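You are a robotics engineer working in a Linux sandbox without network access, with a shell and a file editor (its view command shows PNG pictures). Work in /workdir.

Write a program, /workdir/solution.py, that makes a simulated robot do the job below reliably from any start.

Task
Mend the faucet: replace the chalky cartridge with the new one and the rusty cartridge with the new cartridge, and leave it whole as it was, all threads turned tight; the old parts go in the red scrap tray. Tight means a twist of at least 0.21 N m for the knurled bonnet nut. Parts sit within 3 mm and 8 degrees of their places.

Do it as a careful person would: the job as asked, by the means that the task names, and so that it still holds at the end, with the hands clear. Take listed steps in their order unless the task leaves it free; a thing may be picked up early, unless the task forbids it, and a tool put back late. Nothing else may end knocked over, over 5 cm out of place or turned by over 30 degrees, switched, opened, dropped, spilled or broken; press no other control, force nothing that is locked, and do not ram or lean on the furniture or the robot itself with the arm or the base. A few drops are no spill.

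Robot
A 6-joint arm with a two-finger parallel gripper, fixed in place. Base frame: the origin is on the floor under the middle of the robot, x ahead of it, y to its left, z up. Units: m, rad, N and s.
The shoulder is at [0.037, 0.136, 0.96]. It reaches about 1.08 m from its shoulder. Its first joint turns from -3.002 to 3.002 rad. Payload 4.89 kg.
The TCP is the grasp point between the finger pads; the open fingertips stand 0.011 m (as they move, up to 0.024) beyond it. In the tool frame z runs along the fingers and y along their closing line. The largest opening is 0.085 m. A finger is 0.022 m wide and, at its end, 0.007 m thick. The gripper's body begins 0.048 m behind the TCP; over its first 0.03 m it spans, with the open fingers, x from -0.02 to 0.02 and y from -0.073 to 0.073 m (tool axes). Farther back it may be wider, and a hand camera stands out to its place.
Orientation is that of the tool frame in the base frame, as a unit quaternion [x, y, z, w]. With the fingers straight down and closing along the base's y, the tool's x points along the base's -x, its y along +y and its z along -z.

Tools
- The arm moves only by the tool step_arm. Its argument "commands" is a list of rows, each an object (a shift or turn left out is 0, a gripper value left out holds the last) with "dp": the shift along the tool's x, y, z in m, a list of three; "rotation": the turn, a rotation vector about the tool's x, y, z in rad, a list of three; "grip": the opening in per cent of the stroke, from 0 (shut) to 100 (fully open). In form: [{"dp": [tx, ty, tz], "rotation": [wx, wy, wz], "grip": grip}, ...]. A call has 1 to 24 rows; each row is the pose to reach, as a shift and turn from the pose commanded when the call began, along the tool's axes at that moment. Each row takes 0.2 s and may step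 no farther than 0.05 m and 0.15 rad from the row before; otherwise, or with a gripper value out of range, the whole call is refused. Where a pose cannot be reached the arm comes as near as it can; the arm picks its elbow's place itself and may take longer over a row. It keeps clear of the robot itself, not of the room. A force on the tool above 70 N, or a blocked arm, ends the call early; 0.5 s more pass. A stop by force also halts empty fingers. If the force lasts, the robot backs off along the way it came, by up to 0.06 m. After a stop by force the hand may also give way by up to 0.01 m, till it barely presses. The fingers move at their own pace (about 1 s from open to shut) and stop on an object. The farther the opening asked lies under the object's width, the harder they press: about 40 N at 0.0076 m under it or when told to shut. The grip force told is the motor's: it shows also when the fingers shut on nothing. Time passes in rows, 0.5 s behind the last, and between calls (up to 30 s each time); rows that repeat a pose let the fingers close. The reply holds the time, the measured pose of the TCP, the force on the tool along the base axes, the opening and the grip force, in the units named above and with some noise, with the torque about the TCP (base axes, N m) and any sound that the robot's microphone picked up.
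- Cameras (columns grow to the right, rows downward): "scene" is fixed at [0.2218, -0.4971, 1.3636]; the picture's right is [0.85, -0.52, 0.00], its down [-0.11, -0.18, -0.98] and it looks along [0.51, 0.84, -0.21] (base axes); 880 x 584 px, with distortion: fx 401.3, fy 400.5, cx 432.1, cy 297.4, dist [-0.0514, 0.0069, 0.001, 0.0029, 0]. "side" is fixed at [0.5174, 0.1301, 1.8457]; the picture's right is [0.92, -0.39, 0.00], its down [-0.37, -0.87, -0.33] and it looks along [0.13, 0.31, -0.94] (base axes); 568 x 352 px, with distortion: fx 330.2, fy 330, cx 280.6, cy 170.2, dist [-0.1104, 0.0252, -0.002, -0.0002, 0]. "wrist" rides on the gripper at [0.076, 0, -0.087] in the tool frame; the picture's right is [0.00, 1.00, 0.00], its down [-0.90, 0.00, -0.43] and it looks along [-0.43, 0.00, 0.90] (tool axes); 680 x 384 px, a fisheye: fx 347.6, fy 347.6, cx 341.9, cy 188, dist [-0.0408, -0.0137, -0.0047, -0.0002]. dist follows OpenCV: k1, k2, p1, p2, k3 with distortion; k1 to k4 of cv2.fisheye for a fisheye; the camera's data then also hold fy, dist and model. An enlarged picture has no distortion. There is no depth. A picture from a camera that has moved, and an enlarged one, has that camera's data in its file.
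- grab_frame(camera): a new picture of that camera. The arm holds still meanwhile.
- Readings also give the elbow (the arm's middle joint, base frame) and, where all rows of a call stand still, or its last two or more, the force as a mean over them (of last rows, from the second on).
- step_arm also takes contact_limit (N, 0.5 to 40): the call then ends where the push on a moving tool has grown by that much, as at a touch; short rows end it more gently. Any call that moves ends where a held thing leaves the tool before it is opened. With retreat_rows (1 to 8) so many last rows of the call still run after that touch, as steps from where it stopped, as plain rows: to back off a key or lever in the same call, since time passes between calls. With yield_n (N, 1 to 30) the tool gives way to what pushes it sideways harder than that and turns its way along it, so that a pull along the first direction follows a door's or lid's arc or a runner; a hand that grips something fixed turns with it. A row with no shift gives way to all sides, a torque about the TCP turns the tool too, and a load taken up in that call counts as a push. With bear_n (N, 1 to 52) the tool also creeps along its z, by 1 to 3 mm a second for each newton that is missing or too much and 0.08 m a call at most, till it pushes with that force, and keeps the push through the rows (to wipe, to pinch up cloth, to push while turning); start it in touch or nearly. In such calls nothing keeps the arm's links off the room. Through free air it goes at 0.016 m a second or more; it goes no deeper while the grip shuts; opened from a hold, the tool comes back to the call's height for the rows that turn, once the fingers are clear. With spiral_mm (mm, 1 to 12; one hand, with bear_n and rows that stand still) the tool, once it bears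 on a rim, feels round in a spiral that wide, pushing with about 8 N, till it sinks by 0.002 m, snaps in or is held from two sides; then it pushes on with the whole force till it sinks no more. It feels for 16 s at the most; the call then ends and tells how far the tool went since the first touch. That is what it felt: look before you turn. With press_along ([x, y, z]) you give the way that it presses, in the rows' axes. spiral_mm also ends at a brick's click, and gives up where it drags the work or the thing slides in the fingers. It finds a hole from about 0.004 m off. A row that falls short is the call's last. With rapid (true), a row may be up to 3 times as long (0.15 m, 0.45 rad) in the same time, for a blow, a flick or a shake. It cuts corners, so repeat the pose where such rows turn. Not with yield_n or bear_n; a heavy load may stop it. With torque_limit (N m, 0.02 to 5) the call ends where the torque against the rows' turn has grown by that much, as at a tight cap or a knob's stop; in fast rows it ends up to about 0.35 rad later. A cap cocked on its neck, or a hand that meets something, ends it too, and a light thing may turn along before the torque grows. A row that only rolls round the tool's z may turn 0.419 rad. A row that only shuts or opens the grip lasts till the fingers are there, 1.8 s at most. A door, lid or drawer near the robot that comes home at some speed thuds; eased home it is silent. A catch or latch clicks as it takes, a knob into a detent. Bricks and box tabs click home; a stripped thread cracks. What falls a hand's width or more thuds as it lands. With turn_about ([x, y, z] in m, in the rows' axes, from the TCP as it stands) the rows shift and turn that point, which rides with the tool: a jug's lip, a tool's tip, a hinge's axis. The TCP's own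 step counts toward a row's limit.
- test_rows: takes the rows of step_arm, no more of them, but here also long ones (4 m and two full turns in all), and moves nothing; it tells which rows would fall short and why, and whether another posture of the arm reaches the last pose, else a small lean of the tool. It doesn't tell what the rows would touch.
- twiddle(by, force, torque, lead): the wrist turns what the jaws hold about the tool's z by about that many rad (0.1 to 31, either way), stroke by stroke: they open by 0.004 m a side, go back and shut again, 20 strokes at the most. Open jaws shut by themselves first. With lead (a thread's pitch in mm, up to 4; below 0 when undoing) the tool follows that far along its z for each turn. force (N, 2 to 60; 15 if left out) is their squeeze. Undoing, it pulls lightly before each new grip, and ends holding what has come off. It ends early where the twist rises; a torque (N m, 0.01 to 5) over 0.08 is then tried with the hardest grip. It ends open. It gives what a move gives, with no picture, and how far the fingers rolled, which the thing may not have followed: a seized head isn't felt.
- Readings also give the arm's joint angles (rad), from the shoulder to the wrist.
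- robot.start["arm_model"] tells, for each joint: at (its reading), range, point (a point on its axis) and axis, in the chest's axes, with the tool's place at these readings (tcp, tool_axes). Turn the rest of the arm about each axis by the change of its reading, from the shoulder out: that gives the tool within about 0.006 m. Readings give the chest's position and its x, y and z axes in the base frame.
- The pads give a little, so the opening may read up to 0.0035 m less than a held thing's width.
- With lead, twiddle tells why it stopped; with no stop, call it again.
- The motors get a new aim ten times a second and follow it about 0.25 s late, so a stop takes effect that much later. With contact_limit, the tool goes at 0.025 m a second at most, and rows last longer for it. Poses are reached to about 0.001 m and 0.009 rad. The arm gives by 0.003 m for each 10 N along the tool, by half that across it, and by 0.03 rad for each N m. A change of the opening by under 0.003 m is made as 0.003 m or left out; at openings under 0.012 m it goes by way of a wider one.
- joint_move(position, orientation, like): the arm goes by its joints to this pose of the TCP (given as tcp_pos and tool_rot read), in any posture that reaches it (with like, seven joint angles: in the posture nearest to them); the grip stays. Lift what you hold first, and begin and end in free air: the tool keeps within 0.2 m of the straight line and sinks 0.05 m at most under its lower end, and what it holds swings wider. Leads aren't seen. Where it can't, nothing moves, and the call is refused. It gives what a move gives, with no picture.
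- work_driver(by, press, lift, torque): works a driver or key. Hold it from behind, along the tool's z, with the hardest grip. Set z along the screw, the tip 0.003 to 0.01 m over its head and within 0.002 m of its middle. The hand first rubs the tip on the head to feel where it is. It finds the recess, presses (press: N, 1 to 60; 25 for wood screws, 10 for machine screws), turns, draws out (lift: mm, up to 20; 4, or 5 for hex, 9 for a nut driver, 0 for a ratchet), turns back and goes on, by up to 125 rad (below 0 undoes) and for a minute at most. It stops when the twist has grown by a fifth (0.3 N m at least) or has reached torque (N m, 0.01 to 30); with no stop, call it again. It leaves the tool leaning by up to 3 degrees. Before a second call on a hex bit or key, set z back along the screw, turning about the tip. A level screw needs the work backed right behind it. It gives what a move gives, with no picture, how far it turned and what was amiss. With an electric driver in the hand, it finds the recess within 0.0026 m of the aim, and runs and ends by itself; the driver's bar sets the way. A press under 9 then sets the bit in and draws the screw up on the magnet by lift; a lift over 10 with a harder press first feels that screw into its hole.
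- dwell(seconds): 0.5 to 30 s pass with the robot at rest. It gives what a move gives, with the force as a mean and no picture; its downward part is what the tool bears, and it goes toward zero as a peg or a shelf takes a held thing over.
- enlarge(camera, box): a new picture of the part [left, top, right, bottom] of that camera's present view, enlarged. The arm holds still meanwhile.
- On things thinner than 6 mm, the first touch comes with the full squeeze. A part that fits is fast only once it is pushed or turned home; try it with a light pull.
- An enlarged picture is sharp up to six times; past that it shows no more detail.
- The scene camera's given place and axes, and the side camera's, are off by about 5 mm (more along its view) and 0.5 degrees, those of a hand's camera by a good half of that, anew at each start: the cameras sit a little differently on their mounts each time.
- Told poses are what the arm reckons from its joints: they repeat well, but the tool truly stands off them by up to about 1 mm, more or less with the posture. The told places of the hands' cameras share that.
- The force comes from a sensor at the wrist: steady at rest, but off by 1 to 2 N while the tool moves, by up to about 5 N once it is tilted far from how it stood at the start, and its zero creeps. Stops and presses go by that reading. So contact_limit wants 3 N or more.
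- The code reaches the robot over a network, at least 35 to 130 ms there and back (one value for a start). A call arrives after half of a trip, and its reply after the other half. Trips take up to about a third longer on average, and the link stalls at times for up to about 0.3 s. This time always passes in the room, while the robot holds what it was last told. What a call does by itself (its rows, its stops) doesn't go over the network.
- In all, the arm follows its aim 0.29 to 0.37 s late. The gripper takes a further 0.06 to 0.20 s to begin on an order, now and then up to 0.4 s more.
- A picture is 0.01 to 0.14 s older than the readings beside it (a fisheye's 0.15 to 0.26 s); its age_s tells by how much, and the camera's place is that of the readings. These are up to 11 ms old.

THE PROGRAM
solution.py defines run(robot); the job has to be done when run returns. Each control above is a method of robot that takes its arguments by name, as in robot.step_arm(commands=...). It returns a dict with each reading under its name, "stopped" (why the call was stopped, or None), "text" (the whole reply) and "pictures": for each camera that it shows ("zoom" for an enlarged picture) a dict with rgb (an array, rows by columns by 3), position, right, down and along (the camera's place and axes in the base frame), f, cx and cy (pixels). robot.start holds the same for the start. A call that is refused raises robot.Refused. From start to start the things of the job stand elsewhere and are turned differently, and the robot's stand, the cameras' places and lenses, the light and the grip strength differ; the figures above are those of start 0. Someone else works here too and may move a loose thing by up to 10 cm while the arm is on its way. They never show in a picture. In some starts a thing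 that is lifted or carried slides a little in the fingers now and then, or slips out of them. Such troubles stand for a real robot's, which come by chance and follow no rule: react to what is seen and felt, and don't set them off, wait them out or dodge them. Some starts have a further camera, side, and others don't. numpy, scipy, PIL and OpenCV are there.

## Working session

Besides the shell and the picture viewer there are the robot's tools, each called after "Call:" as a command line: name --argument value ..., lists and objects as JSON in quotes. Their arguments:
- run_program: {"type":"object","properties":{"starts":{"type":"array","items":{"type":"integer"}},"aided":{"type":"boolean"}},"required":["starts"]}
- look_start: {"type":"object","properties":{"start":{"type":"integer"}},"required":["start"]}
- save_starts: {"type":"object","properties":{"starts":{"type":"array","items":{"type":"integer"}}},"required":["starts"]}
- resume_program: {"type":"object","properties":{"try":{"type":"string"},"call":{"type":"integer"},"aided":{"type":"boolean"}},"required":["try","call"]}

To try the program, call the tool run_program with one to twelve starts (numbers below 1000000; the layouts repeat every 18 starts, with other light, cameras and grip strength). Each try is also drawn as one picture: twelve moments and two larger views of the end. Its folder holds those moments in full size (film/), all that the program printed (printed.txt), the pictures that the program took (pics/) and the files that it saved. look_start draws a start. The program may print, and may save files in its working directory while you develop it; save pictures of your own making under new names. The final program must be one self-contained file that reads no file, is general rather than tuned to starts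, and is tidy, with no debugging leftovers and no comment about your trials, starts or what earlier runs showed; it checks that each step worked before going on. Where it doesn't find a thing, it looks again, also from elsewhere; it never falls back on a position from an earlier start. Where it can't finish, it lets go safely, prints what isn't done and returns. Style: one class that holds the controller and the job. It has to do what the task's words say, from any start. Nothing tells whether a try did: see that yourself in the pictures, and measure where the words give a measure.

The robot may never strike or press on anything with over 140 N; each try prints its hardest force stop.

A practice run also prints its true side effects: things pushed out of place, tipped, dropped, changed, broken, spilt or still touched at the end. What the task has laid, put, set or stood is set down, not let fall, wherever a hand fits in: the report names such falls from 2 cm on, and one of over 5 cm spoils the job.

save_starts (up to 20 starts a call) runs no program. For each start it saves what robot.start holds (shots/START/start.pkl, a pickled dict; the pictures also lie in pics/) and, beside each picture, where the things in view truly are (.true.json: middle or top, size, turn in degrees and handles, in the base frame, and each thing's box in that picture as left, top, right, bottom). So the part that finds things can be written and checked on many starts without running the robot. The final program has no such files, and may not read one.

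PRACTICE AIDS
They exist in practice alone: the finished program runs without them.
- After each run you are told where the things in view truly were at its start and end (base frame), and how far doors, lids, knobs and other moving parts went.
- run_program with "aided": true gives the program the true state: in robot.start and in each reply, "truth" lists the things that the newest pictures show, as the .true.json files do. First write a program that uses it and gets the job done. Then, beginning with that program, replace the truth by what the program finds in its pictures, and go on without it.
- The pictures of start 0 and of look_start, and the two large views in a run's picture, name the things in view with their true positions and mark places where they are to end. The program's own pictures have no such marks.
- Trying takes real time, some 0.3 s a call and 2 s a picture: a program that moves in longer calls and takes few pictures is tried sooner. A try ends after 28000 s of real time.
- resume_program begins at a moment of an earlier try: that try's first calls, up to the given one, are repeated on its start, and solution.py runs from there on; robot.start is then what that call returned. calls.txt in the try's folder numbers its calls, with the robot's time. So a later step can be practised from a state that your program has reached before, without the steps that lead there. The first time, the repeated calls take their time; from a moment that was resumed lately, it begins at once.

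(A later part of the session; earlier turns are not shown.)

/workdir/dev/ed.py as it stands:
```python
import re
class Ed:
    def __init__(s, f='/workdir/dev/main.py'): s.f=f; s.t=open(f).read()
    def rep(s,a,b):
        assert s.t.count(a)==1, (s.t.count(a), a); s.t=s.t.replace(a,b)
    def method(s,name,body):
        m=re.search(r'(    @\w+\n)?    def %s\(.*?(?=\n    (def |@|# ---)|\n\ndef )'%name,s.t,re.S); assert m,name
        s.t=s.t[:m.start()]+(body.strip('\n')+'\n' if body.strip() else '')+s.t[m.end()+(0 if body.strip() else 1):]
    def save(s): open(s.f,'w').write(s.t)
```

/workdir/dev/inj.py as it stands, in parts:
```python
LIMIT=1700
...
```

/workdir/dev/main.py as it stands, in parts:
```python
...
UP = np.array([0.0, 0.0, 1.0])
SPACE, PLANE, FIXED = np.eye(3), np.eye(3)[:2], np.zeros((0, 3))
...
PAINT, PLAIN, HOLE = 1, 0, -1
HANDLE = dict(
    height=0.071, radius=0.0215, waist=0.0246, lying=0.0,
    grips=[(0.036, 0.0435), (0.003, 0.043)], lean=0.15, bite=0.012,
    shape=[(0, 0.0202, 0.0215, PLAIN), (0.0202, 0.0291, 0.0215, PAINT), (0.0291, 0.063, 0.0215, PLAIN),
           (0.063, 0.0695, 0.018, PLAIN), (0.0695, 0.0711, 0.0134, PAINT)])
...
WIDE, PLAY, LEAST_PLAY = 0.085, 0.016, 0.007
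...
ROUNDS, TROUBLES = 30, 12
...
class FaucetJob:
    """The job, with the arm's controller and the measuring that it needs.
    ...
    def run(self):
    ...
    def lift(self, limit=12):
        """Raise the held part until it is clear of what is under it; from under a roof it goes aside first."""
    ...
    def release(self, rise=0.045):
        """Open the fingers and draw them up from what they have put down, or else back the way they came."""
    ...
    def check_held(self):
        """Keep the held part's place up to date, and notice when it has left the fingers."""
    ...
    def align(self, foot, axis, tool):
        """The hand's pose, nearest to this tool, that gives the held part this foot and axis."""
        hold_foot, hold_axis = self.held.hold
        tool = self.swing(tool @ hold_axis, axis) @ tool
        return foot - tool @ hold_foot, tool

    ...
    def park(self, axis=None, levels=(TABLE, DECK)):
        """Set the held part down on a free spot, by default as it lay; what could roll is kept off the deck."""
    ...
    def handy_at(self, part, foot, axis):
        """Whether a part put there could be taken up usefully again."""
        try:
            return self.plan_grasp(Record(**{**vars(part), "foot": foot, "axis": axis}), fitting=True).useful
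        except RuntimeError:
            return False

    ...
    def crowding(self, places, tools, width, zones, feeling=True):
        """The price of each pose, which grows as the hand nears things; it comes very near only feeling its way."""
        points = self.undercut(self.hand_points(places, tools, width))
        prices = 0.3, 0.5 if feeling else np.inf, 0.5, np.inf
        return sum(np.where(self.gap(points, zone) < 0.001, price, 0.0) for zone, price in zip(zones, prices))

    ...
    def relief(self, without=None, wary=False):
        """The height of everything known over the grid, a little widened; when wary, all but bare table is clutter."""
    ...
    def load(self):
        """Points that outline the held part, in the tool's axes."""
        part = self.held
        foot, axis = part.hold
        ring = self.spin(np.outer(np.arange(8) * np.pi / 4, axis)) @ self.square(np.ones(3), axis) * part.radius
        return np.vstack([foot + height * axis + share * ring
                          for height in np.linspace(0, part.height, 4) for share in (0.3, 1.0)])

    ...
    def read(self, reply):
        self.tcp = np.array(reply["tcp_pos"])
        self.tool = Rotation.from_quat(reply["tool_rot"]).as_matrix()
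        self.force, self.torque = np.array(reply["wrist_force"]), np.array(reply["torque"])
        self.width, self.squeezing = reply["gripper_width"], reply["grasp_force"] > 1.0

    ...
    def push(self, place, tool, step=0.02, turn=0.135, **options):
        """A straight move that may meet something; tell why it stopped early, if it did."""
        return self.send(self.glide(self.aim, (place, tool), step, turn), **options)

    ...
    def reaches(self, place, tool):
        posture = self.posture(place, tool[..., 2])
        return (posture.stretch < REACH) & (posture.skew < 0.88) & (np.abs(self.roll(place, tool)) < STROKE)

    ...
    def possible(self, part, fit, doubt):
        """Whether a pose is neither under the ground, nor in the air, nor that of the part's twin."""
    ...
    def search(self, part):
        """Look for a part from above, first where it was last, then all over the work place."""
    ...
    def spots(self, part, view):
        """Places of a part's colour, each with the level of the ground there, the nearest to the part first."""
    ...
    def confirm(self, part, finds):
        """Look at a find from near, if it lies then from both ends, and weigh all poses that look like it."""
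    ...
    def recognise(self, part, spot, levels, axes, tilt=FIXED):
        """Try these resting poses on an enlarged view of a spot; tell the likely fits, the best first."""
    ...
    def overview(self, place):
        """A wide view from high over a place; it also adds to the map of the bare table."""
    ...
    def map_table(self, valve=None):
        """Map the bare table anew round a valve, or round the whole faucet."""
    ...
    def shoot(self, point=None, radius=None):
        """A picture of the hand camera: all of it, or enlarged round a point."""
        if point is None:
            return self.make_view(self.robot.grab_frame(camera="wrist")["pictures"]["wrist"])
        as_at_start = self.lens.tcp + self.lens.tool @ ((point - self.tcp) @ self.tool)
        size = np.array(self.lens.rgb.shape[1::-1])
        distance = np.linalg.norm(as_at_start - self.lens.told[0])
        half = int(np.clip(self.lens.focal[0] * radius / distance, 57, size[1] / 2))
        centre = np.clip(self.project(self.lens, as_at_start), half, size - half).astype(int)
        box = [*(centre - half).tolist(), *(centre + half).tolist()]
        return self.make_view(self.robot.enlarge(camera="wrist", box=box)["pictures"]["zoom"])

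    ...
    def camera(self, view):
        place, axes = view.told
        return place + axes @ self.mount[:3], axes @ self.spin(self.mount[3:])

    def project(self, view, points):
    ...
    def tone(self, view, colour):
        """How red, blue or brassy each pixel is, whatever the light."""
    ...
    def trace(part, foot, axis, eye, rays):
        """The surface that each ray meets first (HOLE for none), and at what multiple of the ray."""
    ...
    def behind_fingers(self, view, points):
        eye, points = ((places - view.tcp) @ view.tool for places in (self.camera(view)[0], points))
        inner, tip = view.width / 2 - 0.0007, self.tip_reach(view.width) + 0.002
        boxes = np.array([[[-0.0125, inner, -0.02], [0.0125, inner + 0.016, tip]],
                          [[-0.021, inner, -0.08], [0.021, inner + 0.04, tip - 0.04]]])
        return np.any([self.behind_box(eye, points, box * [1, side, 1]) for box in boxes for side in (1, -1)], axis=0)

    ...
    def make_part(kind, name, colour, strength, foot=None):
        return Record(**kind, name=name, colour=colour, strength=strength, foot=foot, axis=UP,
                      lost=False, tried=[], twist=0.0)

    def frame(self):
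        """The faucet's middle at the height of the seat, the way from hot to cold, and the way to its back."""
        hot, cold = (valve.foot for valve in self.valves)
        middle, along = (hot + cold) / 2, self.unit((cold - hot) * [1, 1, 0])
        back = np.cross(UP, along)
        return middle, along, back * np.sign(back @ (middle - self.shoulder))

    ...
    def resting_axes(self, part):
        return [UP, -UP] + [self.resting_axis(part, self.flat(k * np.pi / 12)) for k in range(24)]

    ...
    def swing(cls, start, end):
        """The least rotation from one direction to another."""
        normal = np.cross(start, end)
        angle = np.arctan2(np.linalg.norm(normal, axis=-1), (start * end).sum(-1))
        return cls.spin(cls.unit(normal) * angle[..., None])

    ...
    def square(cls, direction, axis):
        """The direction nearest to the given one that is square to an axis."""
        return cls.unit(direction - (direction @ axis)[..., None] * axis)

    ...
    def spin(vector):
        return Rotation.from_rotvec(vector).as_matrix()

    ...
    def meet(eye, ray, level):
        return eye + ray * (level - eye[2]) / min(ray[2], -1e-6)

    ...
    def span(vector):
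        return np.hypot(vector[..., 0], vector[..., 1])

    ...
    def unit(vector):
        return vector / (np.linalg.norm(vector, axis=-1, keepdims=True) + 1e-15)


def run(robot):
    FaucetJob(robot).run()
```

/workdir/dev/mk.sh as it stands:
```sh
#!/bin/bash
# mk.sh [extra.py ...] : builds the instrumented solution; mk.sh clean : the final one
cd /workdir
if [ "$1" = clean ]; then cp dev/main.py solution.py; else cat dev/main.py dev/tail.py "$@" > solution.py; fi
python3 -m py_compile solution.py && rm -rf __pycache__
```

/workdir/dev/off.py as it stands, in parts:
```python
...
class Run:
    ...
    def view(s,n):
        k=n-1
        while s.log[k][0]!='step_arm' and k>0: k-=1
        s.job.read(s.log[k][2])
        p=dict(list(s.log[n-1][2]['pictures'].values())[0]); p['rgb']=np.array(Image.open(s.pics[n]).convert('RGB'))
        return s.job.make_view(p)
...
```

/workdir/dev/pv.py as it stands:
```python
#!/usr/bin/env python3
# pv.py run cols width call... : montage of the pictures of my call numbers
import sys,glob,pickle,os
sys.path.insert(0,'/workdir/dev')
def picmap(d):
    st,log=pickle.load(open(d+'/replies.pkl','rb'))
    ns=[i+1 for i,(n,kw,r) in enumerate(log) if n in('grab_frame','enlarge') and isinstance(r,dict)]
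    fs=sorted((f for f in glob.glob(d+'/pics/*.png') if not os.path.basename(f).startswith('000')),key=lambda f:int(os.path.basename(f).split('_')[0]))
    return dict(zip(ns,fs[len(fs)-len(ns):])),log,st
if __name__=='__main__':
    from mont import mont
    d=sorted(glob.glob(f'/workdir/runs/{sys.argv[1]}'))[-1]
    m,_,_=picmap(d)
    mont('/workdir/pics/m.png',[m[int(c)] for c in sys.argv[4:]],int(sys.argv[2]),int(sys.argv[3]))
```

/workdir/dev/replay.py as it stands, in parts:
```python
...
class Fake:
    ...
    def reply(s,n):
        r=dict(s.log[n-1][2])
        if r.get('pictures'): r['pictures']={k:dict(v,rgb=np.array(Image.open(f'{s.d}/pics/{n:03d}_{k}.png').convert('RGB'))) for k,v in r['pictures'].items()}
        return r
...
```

```bash
cd /workdir/dev && cat > t7.py <<'EOF'
from off import *
from main import *
import re,sys,os
def fill(j,v,p,foot,axis):
    eye=j.camera(v)[0]; sh=6
    px=sh*np.dstack(np.indices(v.rgb[::sh,::sh,0].shape)[::-1]).astype(float)
    rays=j.rays(v,px).reshape(-1,3)
    s,d=j.trace(p,foot,axis,eye,rays); m=(s==PAINT)
    pts=eye+rays[m]*d[m][:,None]; vis=~j.behind_fingers(v,pts)
    t=j.tone(v,p.colour)[::sh,::sh].ravel()[m][vis]
    return (t>0.6*p.strength).mean() if len(t)>10 else np.nan
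for d in sorted(glob.glob('/workdir/runs/02[589]_start*')):
    txt=open(d+'/log.txt').read()
    if not re.search(r'^search (cold|hot) handle',txt,re.M): continue
    r=Run(os.path.basename(d)); j=r.job; best={}
    for m in re.finditer(r'^fit: \[(\d+)\] (hot|cold) handle q([\d.]+) m(-?\d+) \[(.*?)\] \[(.*?)\] err\[(.*?)\]',txt,re.M):
        n=int(m[1])
        if n<80 or n>1500 or float(m[3])<0.5: continue
        if n not in best or int(m[4])>int(best[n][4]): best[n]=m
    T=[];F=[]
    for n,m in list(best.items())[:60]:
        if r.log[n-1][0]!='enlarge': continue
        p=j.make_part(HANDLE,'h','red' if m[2]=='hot' else 'blue',.12); f,a,e=(np.array(m[k].split(),float) for k in (5,6,7))
        x=fill(j,r.view(n),p,f,j.unit(a))
        (T if np.linalg.norm(e)<8 else F).append((round(float(x),2),n,float(m[3])))
    print(os.path.basename(d),len(T),'T',sorted(T)[:3],len(F),'F',sorted(F)[::-1][:5])
EOF
timeout 550 python3 t7.py
```

```text
025_start1 31 T [(0.92, 635, 0.98), (0.93, 84, 0.98), (0.93, 294, 0.93)] 15 F [(1.0, 820, 0.67), (1.0, 818, 0.67), (1.0, 778, 0.51), (1.0, 750, 0.99), (0.98, 699, 0.6)]
025_start10 17 T [(0.51, 451, 0.92), (0.89, 488, 0.98), (0.91, 393, 0.98)] 1 F [(0.84, 410, 0.55)]
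025_start11 16 T [(0.89, 350, 0.98), (0.9, 96, 0.98), (0.9, 357, 0.93)] 6 F [(1.0, 417, 0.64), (1.0, 415, 0.58), (1.0, 87, 0.54), (0.94, 419, 0.63), (0.93, 414, 0.53)]
025_start12 19 T [(0.88, 462, 0.99), (0.89, 478, 0.99), (0.9, 92, 0.79)] 14 F [(1.0, 870, 0.57), (1.0, 868, 0.54), (1.0, 542, 0.93), (1.0, 510, 0.51), (1.0, 509, 0.56)]
025_start13 17 T [(0.88, 96, 0.93), (0.89, 438, 0.99), (0.92, 360, 0.95)] 8 F [(1.0, 469, 0.59), (1.0, 467, 0.55), (1.0, 466, 0.53), (1.0, 86, 0.54), (1.0, 85, 0.57)]
025_start16 29 T [(0.9, 84, 0.98), (0.9, 356, 0.98), (0.9, 462, 0.99)] 11 F [(1.0, 992, 0.56), (1.0, 966, 0.63), (1.0, 963, 0.53), (1.0, 374, 0.62), (1.0, 373, 0.57)]
025_start2 16 T [(0.89, 84, 1.0), (0.89, 373, 1.0), (0.89, 397, 0.99)] 6 F [(1.0, 444, 0.61), (0.99, 447, 0.52), (0.93, 445, 0.51), (0.93, 443, 0.54), (0.9, 448, 0.81)]
025_start3 23 T [(0.91, 355, 0.96), (0.91, 364, 0.68), (0.91, 396, 0.98)] 9 F [(1.0, 761, 0.58), (1.0, 760, 0.56), (1.0, 757, 0.66), (1.0, 756, 0.67), (1.0, 385, 0.97)]
025_start5 15 T [(0.83, 105, 0.59), (0.94, 433, 0.98), (0.94, 440, 0.93)] 4 F [(1.0, 95, 0.62), (0.99, 96, 0.58), (0.94, 94, 0.61), (0.9, 97, 0.55)]
025_start6 25 T [(0.87, 101, 0.98), (0.88, 83, 0.99), (0.89, 80, 0.99)] 3 F [(1.0, 432, 0.62), (1.0, 431, 0.57), (1.0, 430, 0.59)]
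025_start8 16 T [(0.93, 96, 0.96), (0.93, 326, 0.95), (0.94, 85, 0.9)] 5 F [(1.0, 740, 0.6), (1.0, 739, 0.54), (1.0, 738, 0.97), (0.95, 87, 0.52), (0.9, 741, 0.81)]
028_start407 10 T [(0.94, 272, 0.99), (0.94, 322, 0.99), (0.94, 372, 0.99)] 2 F [(1.0, 86, 0.52), (0.89, 89, 0.6)]
028_start410 28 T [(0.9, 83, 0.97), (0.9, 469, 0.98), (0.91, 371, 0.98)] 7 F [(1.0, 538, 0.62), (1.0, 537, 0.55), (1.0, 427, 0.78), (1.0, 426, 0.51), (1.0, 390, 0.74)]
028_start411 30 T [(0.94, 112, 0.92), (0.94, 158, 0.91), (0.94, 250, 0.91)] 30 F [(1.0, 259, 0.66), (1.0, 230, 0.61), (1.0, 229, 0.53), (1.0, 184, 0.56), (1.0, 138, 0.57)]
028_start413 16 T [(0.89, 407, 0.99), (0.89, 432, 0.98), (0.89, 451, 0.99)] 7 F [(1.0, 483, 0.67), (1.0, 482, 0.93), (1.0, 85, 0.62), (1.0, 84, 0.73), (0.98, 486, 0.58)]
028_start416 17 T [(0.88, 377, 0.95), (0.92, 86, 0.99), (0.92, 368, 0.99)] 3 F [(1.0, 440, 0.52), (1.0, 437, 0.65), (0.93, 439, 0.54)]
028_start6 20 T [(0.74, 395, 0.99), (0.84, 715, 0.87), (0.85, 440, 0.87)] 6 F [(1.0, 428, 0.58), (1.0, 425, 0.63), (1.0, 423, 0.57), (1.0, 96, 0.97), (0.98, 424, 0.55)]
029_start504 13 T [(0.87, 334, 0.99), (0.88, 92, 0.98), (0.88, 314, 0.99)] 47 F [(1.0, 934, 0.57), (1.0, 933, 0.59), (nan, 924, 0.76), (1.0, 864, 0.5), (1.0, 820, 0.54)]
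029_start505 14 T [(0.93, 85, 0.97), (0.93, 328, 0.98), (0.93, 347, 0.98)] 2 F [(1.0, 375, 0.59), (0.97, 377, 0.5)]
029_start508 15 T [(0.7, 362, 0.91), (0.9, 395, 0.98), (0.92, 674, 0.91)] 3 F [(1.0, 341, 0.99), (1.0, 331, 0.53), (0.93, 330, 0.66)]
029_start510 14 T [(0.85, 304, 0.93), (0.9, 335, 0.98), (0.91, 85, 0.98)] 4 F [(1.0, 604, 0.94), (0.99, 606, 0.55), (0.98, 608, 0.53), (0.93, 607, 0.55)]
```

```bash
cd /workdir/dev && cat > t7.py <<'EOF'
from off import *
from main import *
import re,sys,os
def fill(j,v,p,foot,axis):
    eye=j.camera(v)[0]; sh=6
    px=sh*np.dstack(np.indices(v.rgb[::sh,::sh,0].shape)[::-1]).astype(float)
    rays=j.rays(v,px).reshape(-1,3)
    s,d=j.trace(p,foot,axis,eye,rays); m=(s!=HOLE)
    pts=eye+rays[m]*d[m][:,None]; vis=~j.behind_fingers(v,pts)
    t=j.tone(v,p.colour)[::sh,::sh].ravel()[m][vis]>p.strength; s=s[m][vis]
    return [t[s==k].mean() if (s==k).sum()>10 else np.nan for k in (PAINT,PLAIN)]
out=[]
for d in sorted(glob.glob('/workdir/runs/02[589]_start*')):
    txt=open(d+'/log.txt').read()
    if not re.search(r'^search (cold|hot) handle',txt,re.M): continue
    r=Run(os.path.basename(d)); j=r.job; best={}
    for m in re.finditer(r'^fit: \[(\d+)\] (hot|cold) handle q([\d.]+) m(-?\d+) \[(.*?)\] \[(.*?)\] err\[(.*?)\]',txt,re.M):
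        n=int(m[1])
        if n<80 or n>1500 or float(m[3])<0.5: continue
        if n not in best or int(m[4])>int(best[n][4]): best[n]=m
    for n,m in list(best.items())[:60]:
        if r.log[n-1][0]!='enlarge': continue
        p=j.make_part(HANDLE,'h','red' if m[2]=='hot' else 'blue',.12); f,a,e=(np.array(m[k].split(),float) for k in (5,6,7))
        x=fill(j,r.view(n),p,f,j.unit(a))
        out.append((os.path.basename(d),n,m[2],float(m[3]),np.linalg.norm(e),*x,f))
pickle.dump(out,open('fill.pkl','wb'))
T=[o for o in out if o[4]<25]; F=[o for o in out if o[4]>=25]
print(len(T),len(F))
for o in sorted(T,key=lambda o:o[5]-o[6])[:14]: print('T',o[:4],'%.0f %.2f %.2f'%o[4:7])
for o in sorted([o for o in F if o[5]==o[5] and o[6]==o[6]],key=lambda o:-(o[5]-o[6]))[:30]: print('F',o[:4],'%.0f %.2f %.2f'%o[4:7],o[7])
EOF
timeout 550 python3 t7.py
```

```text
412 182
T ('029_start504', 916, 'cold', 0.84) 24 0.43 0.49
T ('025_start13', 438, 'hot', 0.99) 1 0.31 0.02
T ('025_start10', 451, 'hot', 0.92) 1 0.35 0.01
T ('025_start12', 462, 'hot', 0.99) 1 0.42 0.01
T ('025_start12', 478, 'hot', 0.99) 1 0.43 0.02
T ('025_start6', 101, 'hot', 0.98) 1 0.48 0.02
T ('028_start413', 451, 'hot', 0.99) 1 0.49 0.03
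T ('028_start6', 395, 'hot', 0.99) 1 0.52 0.02
T ('025_start6', 83, 'hot', 0.99) 1 0.52 0.02
T ('025_start6', 400, 'hot', 0.99) 0 0.57 0.02
T ('025_start10', 488, 'hot', 0.98) 1 0.59 0.02
T ('025_start6', 80, 'hot', 0.99) 1 0.59 0.02
T ('028_start413', 432, 'hot', 0.98) 2 0.60 0.02
T ('029_start504', 92, 'hot', 0.98) 3 0.60 0.02
F ('025_start16', 371, 'hot', 0.99) 195 1.00 0.04 [0.6214 0.7872 0.7969]
F ('029_start504', 786, 'cold', 0.66) 208 0.92 0.02 [0.4297 0.5266 0.753 ]
F ('029_start504', 715, 'cold', 0.8) 185 0.92 0.03 [0.4349 0.5064 0.778 ]
F ('025_start13', 470, 'cold', 0.83) 179 0.94 0.05 [0.2421 0.7093 0.7674]
F ('025_start12', 872, 'cold', 0.8) 158 0.91 0.02 [0.242  0.7287 0.8014]
F ('029_start504', 815, 'cold', 0.7) 191 0.90 0.01 [0.4296 0.5163 0.7875]
F ('029_start504', 816, 'cold', 0.68) 198 0.90 0.01 [0.4637 0.5491 0.8029]
F ('025_start1', 781, 'cold', 0.81) 165 0.90 0.02 [0.5019 0.5638 0.7898]
F ('025_start1', 672, 'cold', 0.58) 188 0.88 0.01 [0.7487 0.5884 0.7884]
F ('025_start8', 741, 'cold', 0.81) 168 0.90 0.02 [0.4372 0.5111 0.7836]
F ('029_start504', 737, 'cold', 0.75) 162 0.90 0.02 [0.4503 0.4973 0.8089]
F ('025_start11', 419, 'cold', 0.63) 208 0.91 0.04 [0.1741 0.838  0.7937]
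F ('029_start504', 859, 'cold', 0.71) 179 0.88 0.01 [0.4365 0.5109 0.8049]
F ('029_start504', 894, 'cold', 0.75) 194 0.88 0.02 [0.4461 0.5202 0.7495]
F ('029_start504', 687, 'cold', 0.81) 197 0.89 0.03 [0.424  0.5158 0.7822]
F ('029_start504', 928, 'cold', 0.77) 179 0.87 0.01 [0.4812 0.5448 0.7974]
F ('029_start504', 860, 'cold', 0.68) 190 0.87 0.01 [0.4683 0.5489 0.8108]
F ('025_start2', 448, 'cold', 0.81) 160 0.87 0.02 [0.1619 0.8481 0.8042]
F ('029_start504', 929, 'cold', 0.79) 174 0.87 0.01 [0.4459 0.5111 0.8042]
F ('028_start413', 487, 'cold', 0.8) 220 0.88 0.02 [0.2041 0.7818 0.7904]
F ('029_start504', 895, 'cold', 0.72) 193 0.86 0.01 [0.4372 0.5196 0.7641]
F ('025_start11', 418, 'cold', 0.68) 209 0.87 0.02 [0.1706 0.8318 0.7704]
F ('025_start1', 701, 'cold', 0.73) 171 0.85 0.01 [0.4942 0.5777 0.8069]
F ('029_start504', 801, 'cold', 0.71) 146 0.86 0.01 [0.4476 0.4623 0.8095]
F ('028_start413', 486, 'cold', 0.58) 190 0.98 0.14 [0.2723 0.8494 0.8103]
F ('025_start12', 870, 'cold', 0.57) 173 0.99 0.15 [0.5278 0.7804 0.8362]
F ('025_start1', 702, 'cold', 0.73) 171 0.85 0.01 [0.4941 0.5776 0.8063]
F ('025_start1', 671, 'cold', 0.72) 175 0.85 0.01 [0.4615 0.5406 0.8085]
F ('025_start6', 431, 'cold', 0.57) 150 0.99 0.16 [0.4255 0.8894 0.823 ]
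F ('025_start1', 670, 'cold', 0.74) 171 0.84 0.01 [0.494  0.5776 0.8068]
```

```bash
cd /workdir/runs && for d in 029_start50* 029_start51* 025_start1 025_start16 028_start6; do echo -n "$d: "; grep -E "^  \[[0-9]+\] t" $d/log.txt | tail -1 | cut -c1-20; done; grep -E "^  \[(700|1120|1500|2000|3000)\]" 029_start504/log.txt | cut -c1-30;  grep -E "^  \[(1122|1123|1501|1502|2001|2002|3001|3002|3003)\] t" 029_start504/log.txt | cut -c1-30
```

```text
029_start500:   [651] t1318 2r g10
029_start501:   [644] t1321 2r g10
029_start502:   [642] t1290 2r g10
029_start503:   [654] t1328 7r  p[
029_start504:   [9706] t19494 7r  
029_start505:   [653] t1354 2r g10
029_start506:   [656] t1295 7r  p[
029_start507:   [639] t1247 7r  p[
029_start508:   [719] t1459 7r  p[
029_start509:   [683] t1418 8r  p[
029_start510:   [666] t1334 7r  p[
029_start511:   [725] t1512 2r g10
025_start1:   [840] t1756 7r  p[
025_start16:   [1120] t2365 2r g1
028_start6:   [805] t1618 2r g10
  [700] t1404 24r  p[0.8999, 0
  [1120] enlarge [231, 70, 445
  [1500] t3016 2r g100 p[0.451
  [2000] enlarge [231, 66, 447
  [3000] t6003 2r g100 p[0.463
  [1122] t2251 23r  p[0.4101, 
  [1123] t2252 2r g100 p[0.410
  [2001] t4006 2r g100 p[0.440
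  [2002] t4012 22r  p[0.4628, 
  [3001] t6008 23r  p[0.4866, 
  [3003] t6012 2r g100 p[0.486
```

```bash
cd /workdir/dev && cat > e13.py <<'EOF'
from ed import Ed
e=Ed()
e.rep('''ROUNDS, TROUBLES = 30, 12
''','''ROUNDS, TROUBLES, PATIENCE = 30, 12, 7200.0
''')
e.rep('''                if troubles == TROUBLES:
''','''                if troubles == TROUBLES or self.time > PATIENCE:
''')
e.rep('''        self.tcp = np.array(reply["tcp_pos"])
''','''        self.time, self.tcp = reply["time_s"], np.array(reply["tcp_pos"])
''')
e.rep('''# the point gripped, "lying" the slope of the axis of a part on its side, "waist" the middle of its colour.
''','''# the point gripped, "lying" the slope of the axis of a part on its side, "waist" the middle of its colour.
# A first sighting whose quality is under "sure" may be of something else with that colour.
''')
e.rep('''height=0.071, radius=0.0215, waist=0.0246, lying=0.0,''','''height=0.071, radius=0.0215, waist=0.0246, lying=0.0, sure=0.85,''')
e.rep('''height=0.0163, radius=0.0165, waist=0.008, lying=0.0,''','''height=0.0163, radius=0.0165, waist=0.008, lying=0.0, sure=0.0,''')
e.rep('''height=0.064, radius=0.0114, waist=0.024, lying=0.08,''','''height=0.064, radius=0.0114, waist=0.024, lying=0.08, sure=0.0,''')
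e.method('drop_off','''
    def drop_off(self):
        """Park a part that is still in the hand; the search for a spot ends over the table behind the faucet."""
        self.check_held()
        if self.held is not None:
            middle, _, back = self.frame()
            self.lift()
            self.map_table()
            self.overview(middle + 0.14 * back)
            self.park()
''')
e.method('let_go','''
    def let_go(self, rise=0.05):
        """Open the hand and draw it up; what it still holds is first lowered till it touches."""
        part = self.held
        if part is not None:
            self.push(self.aim[0] - 0.35 * UP, self.aim[1], step=0.003, contact_limit=4)
            part.foot, part.lost = self.tcp + self.tool @ part.hold[0], True
        self.release(rise)
''')
e.method('plan_placing','''
    def plan_placing(self, feet, axis, wary=True, handy=False):
        """The earliest of these feet, with a heading, at which the hand is clear: foot, axis and tool.

        The hand comes from as steeply above as it can; a part that lies may be rolled about its axis for that.
        """
        part = self.held
        tool = self.align(np.zeros(3), axis, self.aim[1])[1]
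        tool = self.swing(self.square(tool[:, 2], axis), self.square(-UP, axis)) @ tool
        zones = self.zones(self.relief(part, wary))
        for roll in (0.0, 0.2, -0.2, 0.4, -0.4, 0.6, -0.6, 0.8, -0.8) if len(feet) else ():
            choices = self.placings(feet, axis, self.spin(roll * axis) @ tool, zones)
            if choices:
                return next((choice for choice in choices if handy and self.handy_at(part, *choice[:2])), choices[0])
        raise RuntimeError(f"no room to put the {part.name}")

    def placings(self, feet, axis, tool, zones):
        """For each heading at which the hand can be clear, the best foot with its axis and tool; the best first."""
        part = self.held
        choices = []
        for turn in self.spin(np.arange(-12, 12)[:, None] * np.pi / 12 * UP):
            turned_feet = feet + (axis - turn @ axis) * part.height / 2
            places, tools = turned_feet - turn @ tool @ part.hold[0], np.tile(turn @ tool, (len(feet), 1, 1))
            costs = 0.1 * np.abs(self.roll(places, tools) - self.roll(*self.aim)) + 0.004 * np.arange(len(feet))
            costs[~self.reaches(places + 0.04 * UP, tools)] = np.inf
            costs += self.crowding(places, tools, self.width + PLAY, zones)
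            if costs.min() < np.inf:
                choices.append((costs.min(), (turned_feet[costs.argmin()], turn @ axis, tools[0])))
        return [choice for _, choice in sorted(choices, key=lambda entry: entry[0])]
''')
e.rep('''            sightings = 0 if part.lost else sightings + 1
        raise''','''            sightings = 0 if part.lost else sightings + 1
        part.tried.append(grasp)
        raise''')
e.method('search','''
    def search(self, part):
        """Look for a part from above, first where it was last, then all over the work place.

        Faint likenesses, and places where grasping it has failed, wait until nothing better has turned up.
        """
        middle, along, back = self.frame()
        places = [middle + right * along + behind * back
                  for behind in (-0.08, 0.15, -0.25) for right in (-0.25, 0.05, 0.35)]
        places.sort(key=lambda place: self.span(place - self.middle(part)))
        waiting = []
        for place in [self.middle(part) - 0.05 * back] + places:
            sightings = [[fit for fit in self.recognise(part, spot, [level], self.resting_axes(part), SPACE)
                          if self.possible(part, fit, 0.03)]
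                         for spot, level in self.spots(part, self.overview(place))[:7]]
            for fits in sorted(filter(None, sightings), key=lambda fits: -fits[0].quality):
                failures = sum(self.span(fits[0].middle - grasp.place) < 0.06 for grasp in part.tried)
                if failures > (part.sure == 0) or fits[0].quality < part.sure:
                    waiting.append((0.3 * failures - fits[0].quality, fits))
                elif self.confirm(part, fits):
                    return
        for _ in range(5):
            if waiting:
                fits = min(waiting, key=lambda entry: entry[0])[1]
                if self.confirm(part, fits):
                    return
                waiting = [entry for entry in waiting if self.span(entry[1][0].middle - fits[0].middle) > 0.03]
        raise RuntimeError(f"cannot find the {part.name}")
''')
e.rep('''failures > (part.sure == 0) or''','''failures > 1 or''')
e.method('blobs','''
    def blobs(self, part, view):
        """Rays to the small patches of a part's colour, the most distinct first; wide areas of it are left out."""
        mask = (self.tone(view, part.colour) > part.strength).astype(np.float32)
        mask *= 1 - ndimage.maximum_filter(cv2.morphologyEx(mask, cv2.MORPH_OPEN, self.disc(35)), 9)
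        scores = cv2.GaussianBlur(mask, (0, 0), 5) - 1.5 * cv2.GaussianBlur(mask, (0, 0), 22)
        rows, columns = np.nonzero((scores == ndimage.maximum_filter(scores, 25)) & (scores > 0.22))
        order = np.argsort(-scores[rows, columns])
        return self.unit(self.rays(view, np.column_stack([columns, rows])[order].astype(float)))
''')
e.rep('self.disc(35)','disc')
e.rep('''        mask *= 1 - ndimage''','''        disc = cv2.getStructuringElement(cv2.MORPH_ELLIPSE, (41, 41))
        mask *= 1 - ndimage''')
e.save()
EOF
python3 e13.py && cat > t8.py <<'EOF'
from off import *
from main import *
import main_v7 as V
import re,sys,os
r=Run('029_start504'); j=r.job
ns=[i+1 for i,(n,kw,x) in enumerate(r.log) if n=='grab_frame' and 680<i<1120]
p=j.make_part(HANDLE,'h','blue',.12)
true=np.array([0.899,0.274,0.806])
for n in ns[:16]:
    v=r.view(n); eye=j.camera(v)[0]; out=[]
    for f in (V.FaucetJob.blobs,FaucetJob.blobs):
        rays=f(j,p,v); d=[j.span(j.meet(eye,x,.78)-true) for x in rays]
        out.append((len(rays),round(float(min(d,default=9)),3)))
    print(n,out,j.project(v,true).round())
EOF
python3 t8.py
```

```text
682 [(8, 0.075), (7, 0.007)] [288. 329.]
712 [(4, 0.08), (4, 0.01)] [240. 340.]
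732 [(8, 0.095), (6, 0.014)] [228. 230.]
783 [(3, 0.121), (3, 0.121)] [254. 409.]
796 [(7, 0.095), (6, 0.017)] [524. 280.]
814 [(9, 0.049), (8, 0.027)] [ 33. 215.]
858 [(8, 0.044), (8, 0.025)] [ 36. 183.]
893 [(6, 0.056), (6, 0.056)] [ 17. 217.]
927 [(11, 0.033), (9, 0.021)] [ 59. 157.]
964 [(3, 0.081), (4, 0.007)] [240. 339.]
984 [(3, 0.122), (3, 0.122)] [253. 409.]
1004 [(9, 0.096), (7, 0.014)] [227. 230.]
1056 [(6, 0.094), (5, 0.018)] [526. 281.]
1095 [(4, 0.101), (4, 0.101)] [563. 327.]
1100 [(6, 0.071), (4, 0.014)] [477. 230.]
```

```bash
cd /workdir/dev && python3 - <<'EOF'
import pickle
st,_=pickle.load(open('/workdir/runs/029_start504/replies.pkl','rb')); print(st['tcp_pos'], st['time_s'])
open('p2.py','w').write(f'''PROB=dict(handle=.75,nut=.1,new=.15,chalky=.15,rusty=.15); MAXD=1; SEED=3; LIMIT=1800
_sc=scenario
def scenario(job,px):
    if list(px.start['tcp_pos'])=={list(st['tcp_pos'])}: return job.run()
    _sc(job,px)
''')
EOF
cp main.py main_v8.py; ./mk.sh dev/inj.py dev/p2.py; awk 'length>120' main.py | wc -l
```

```text
[0.5488, -0.1128, 1.1072] 0.0
0
```

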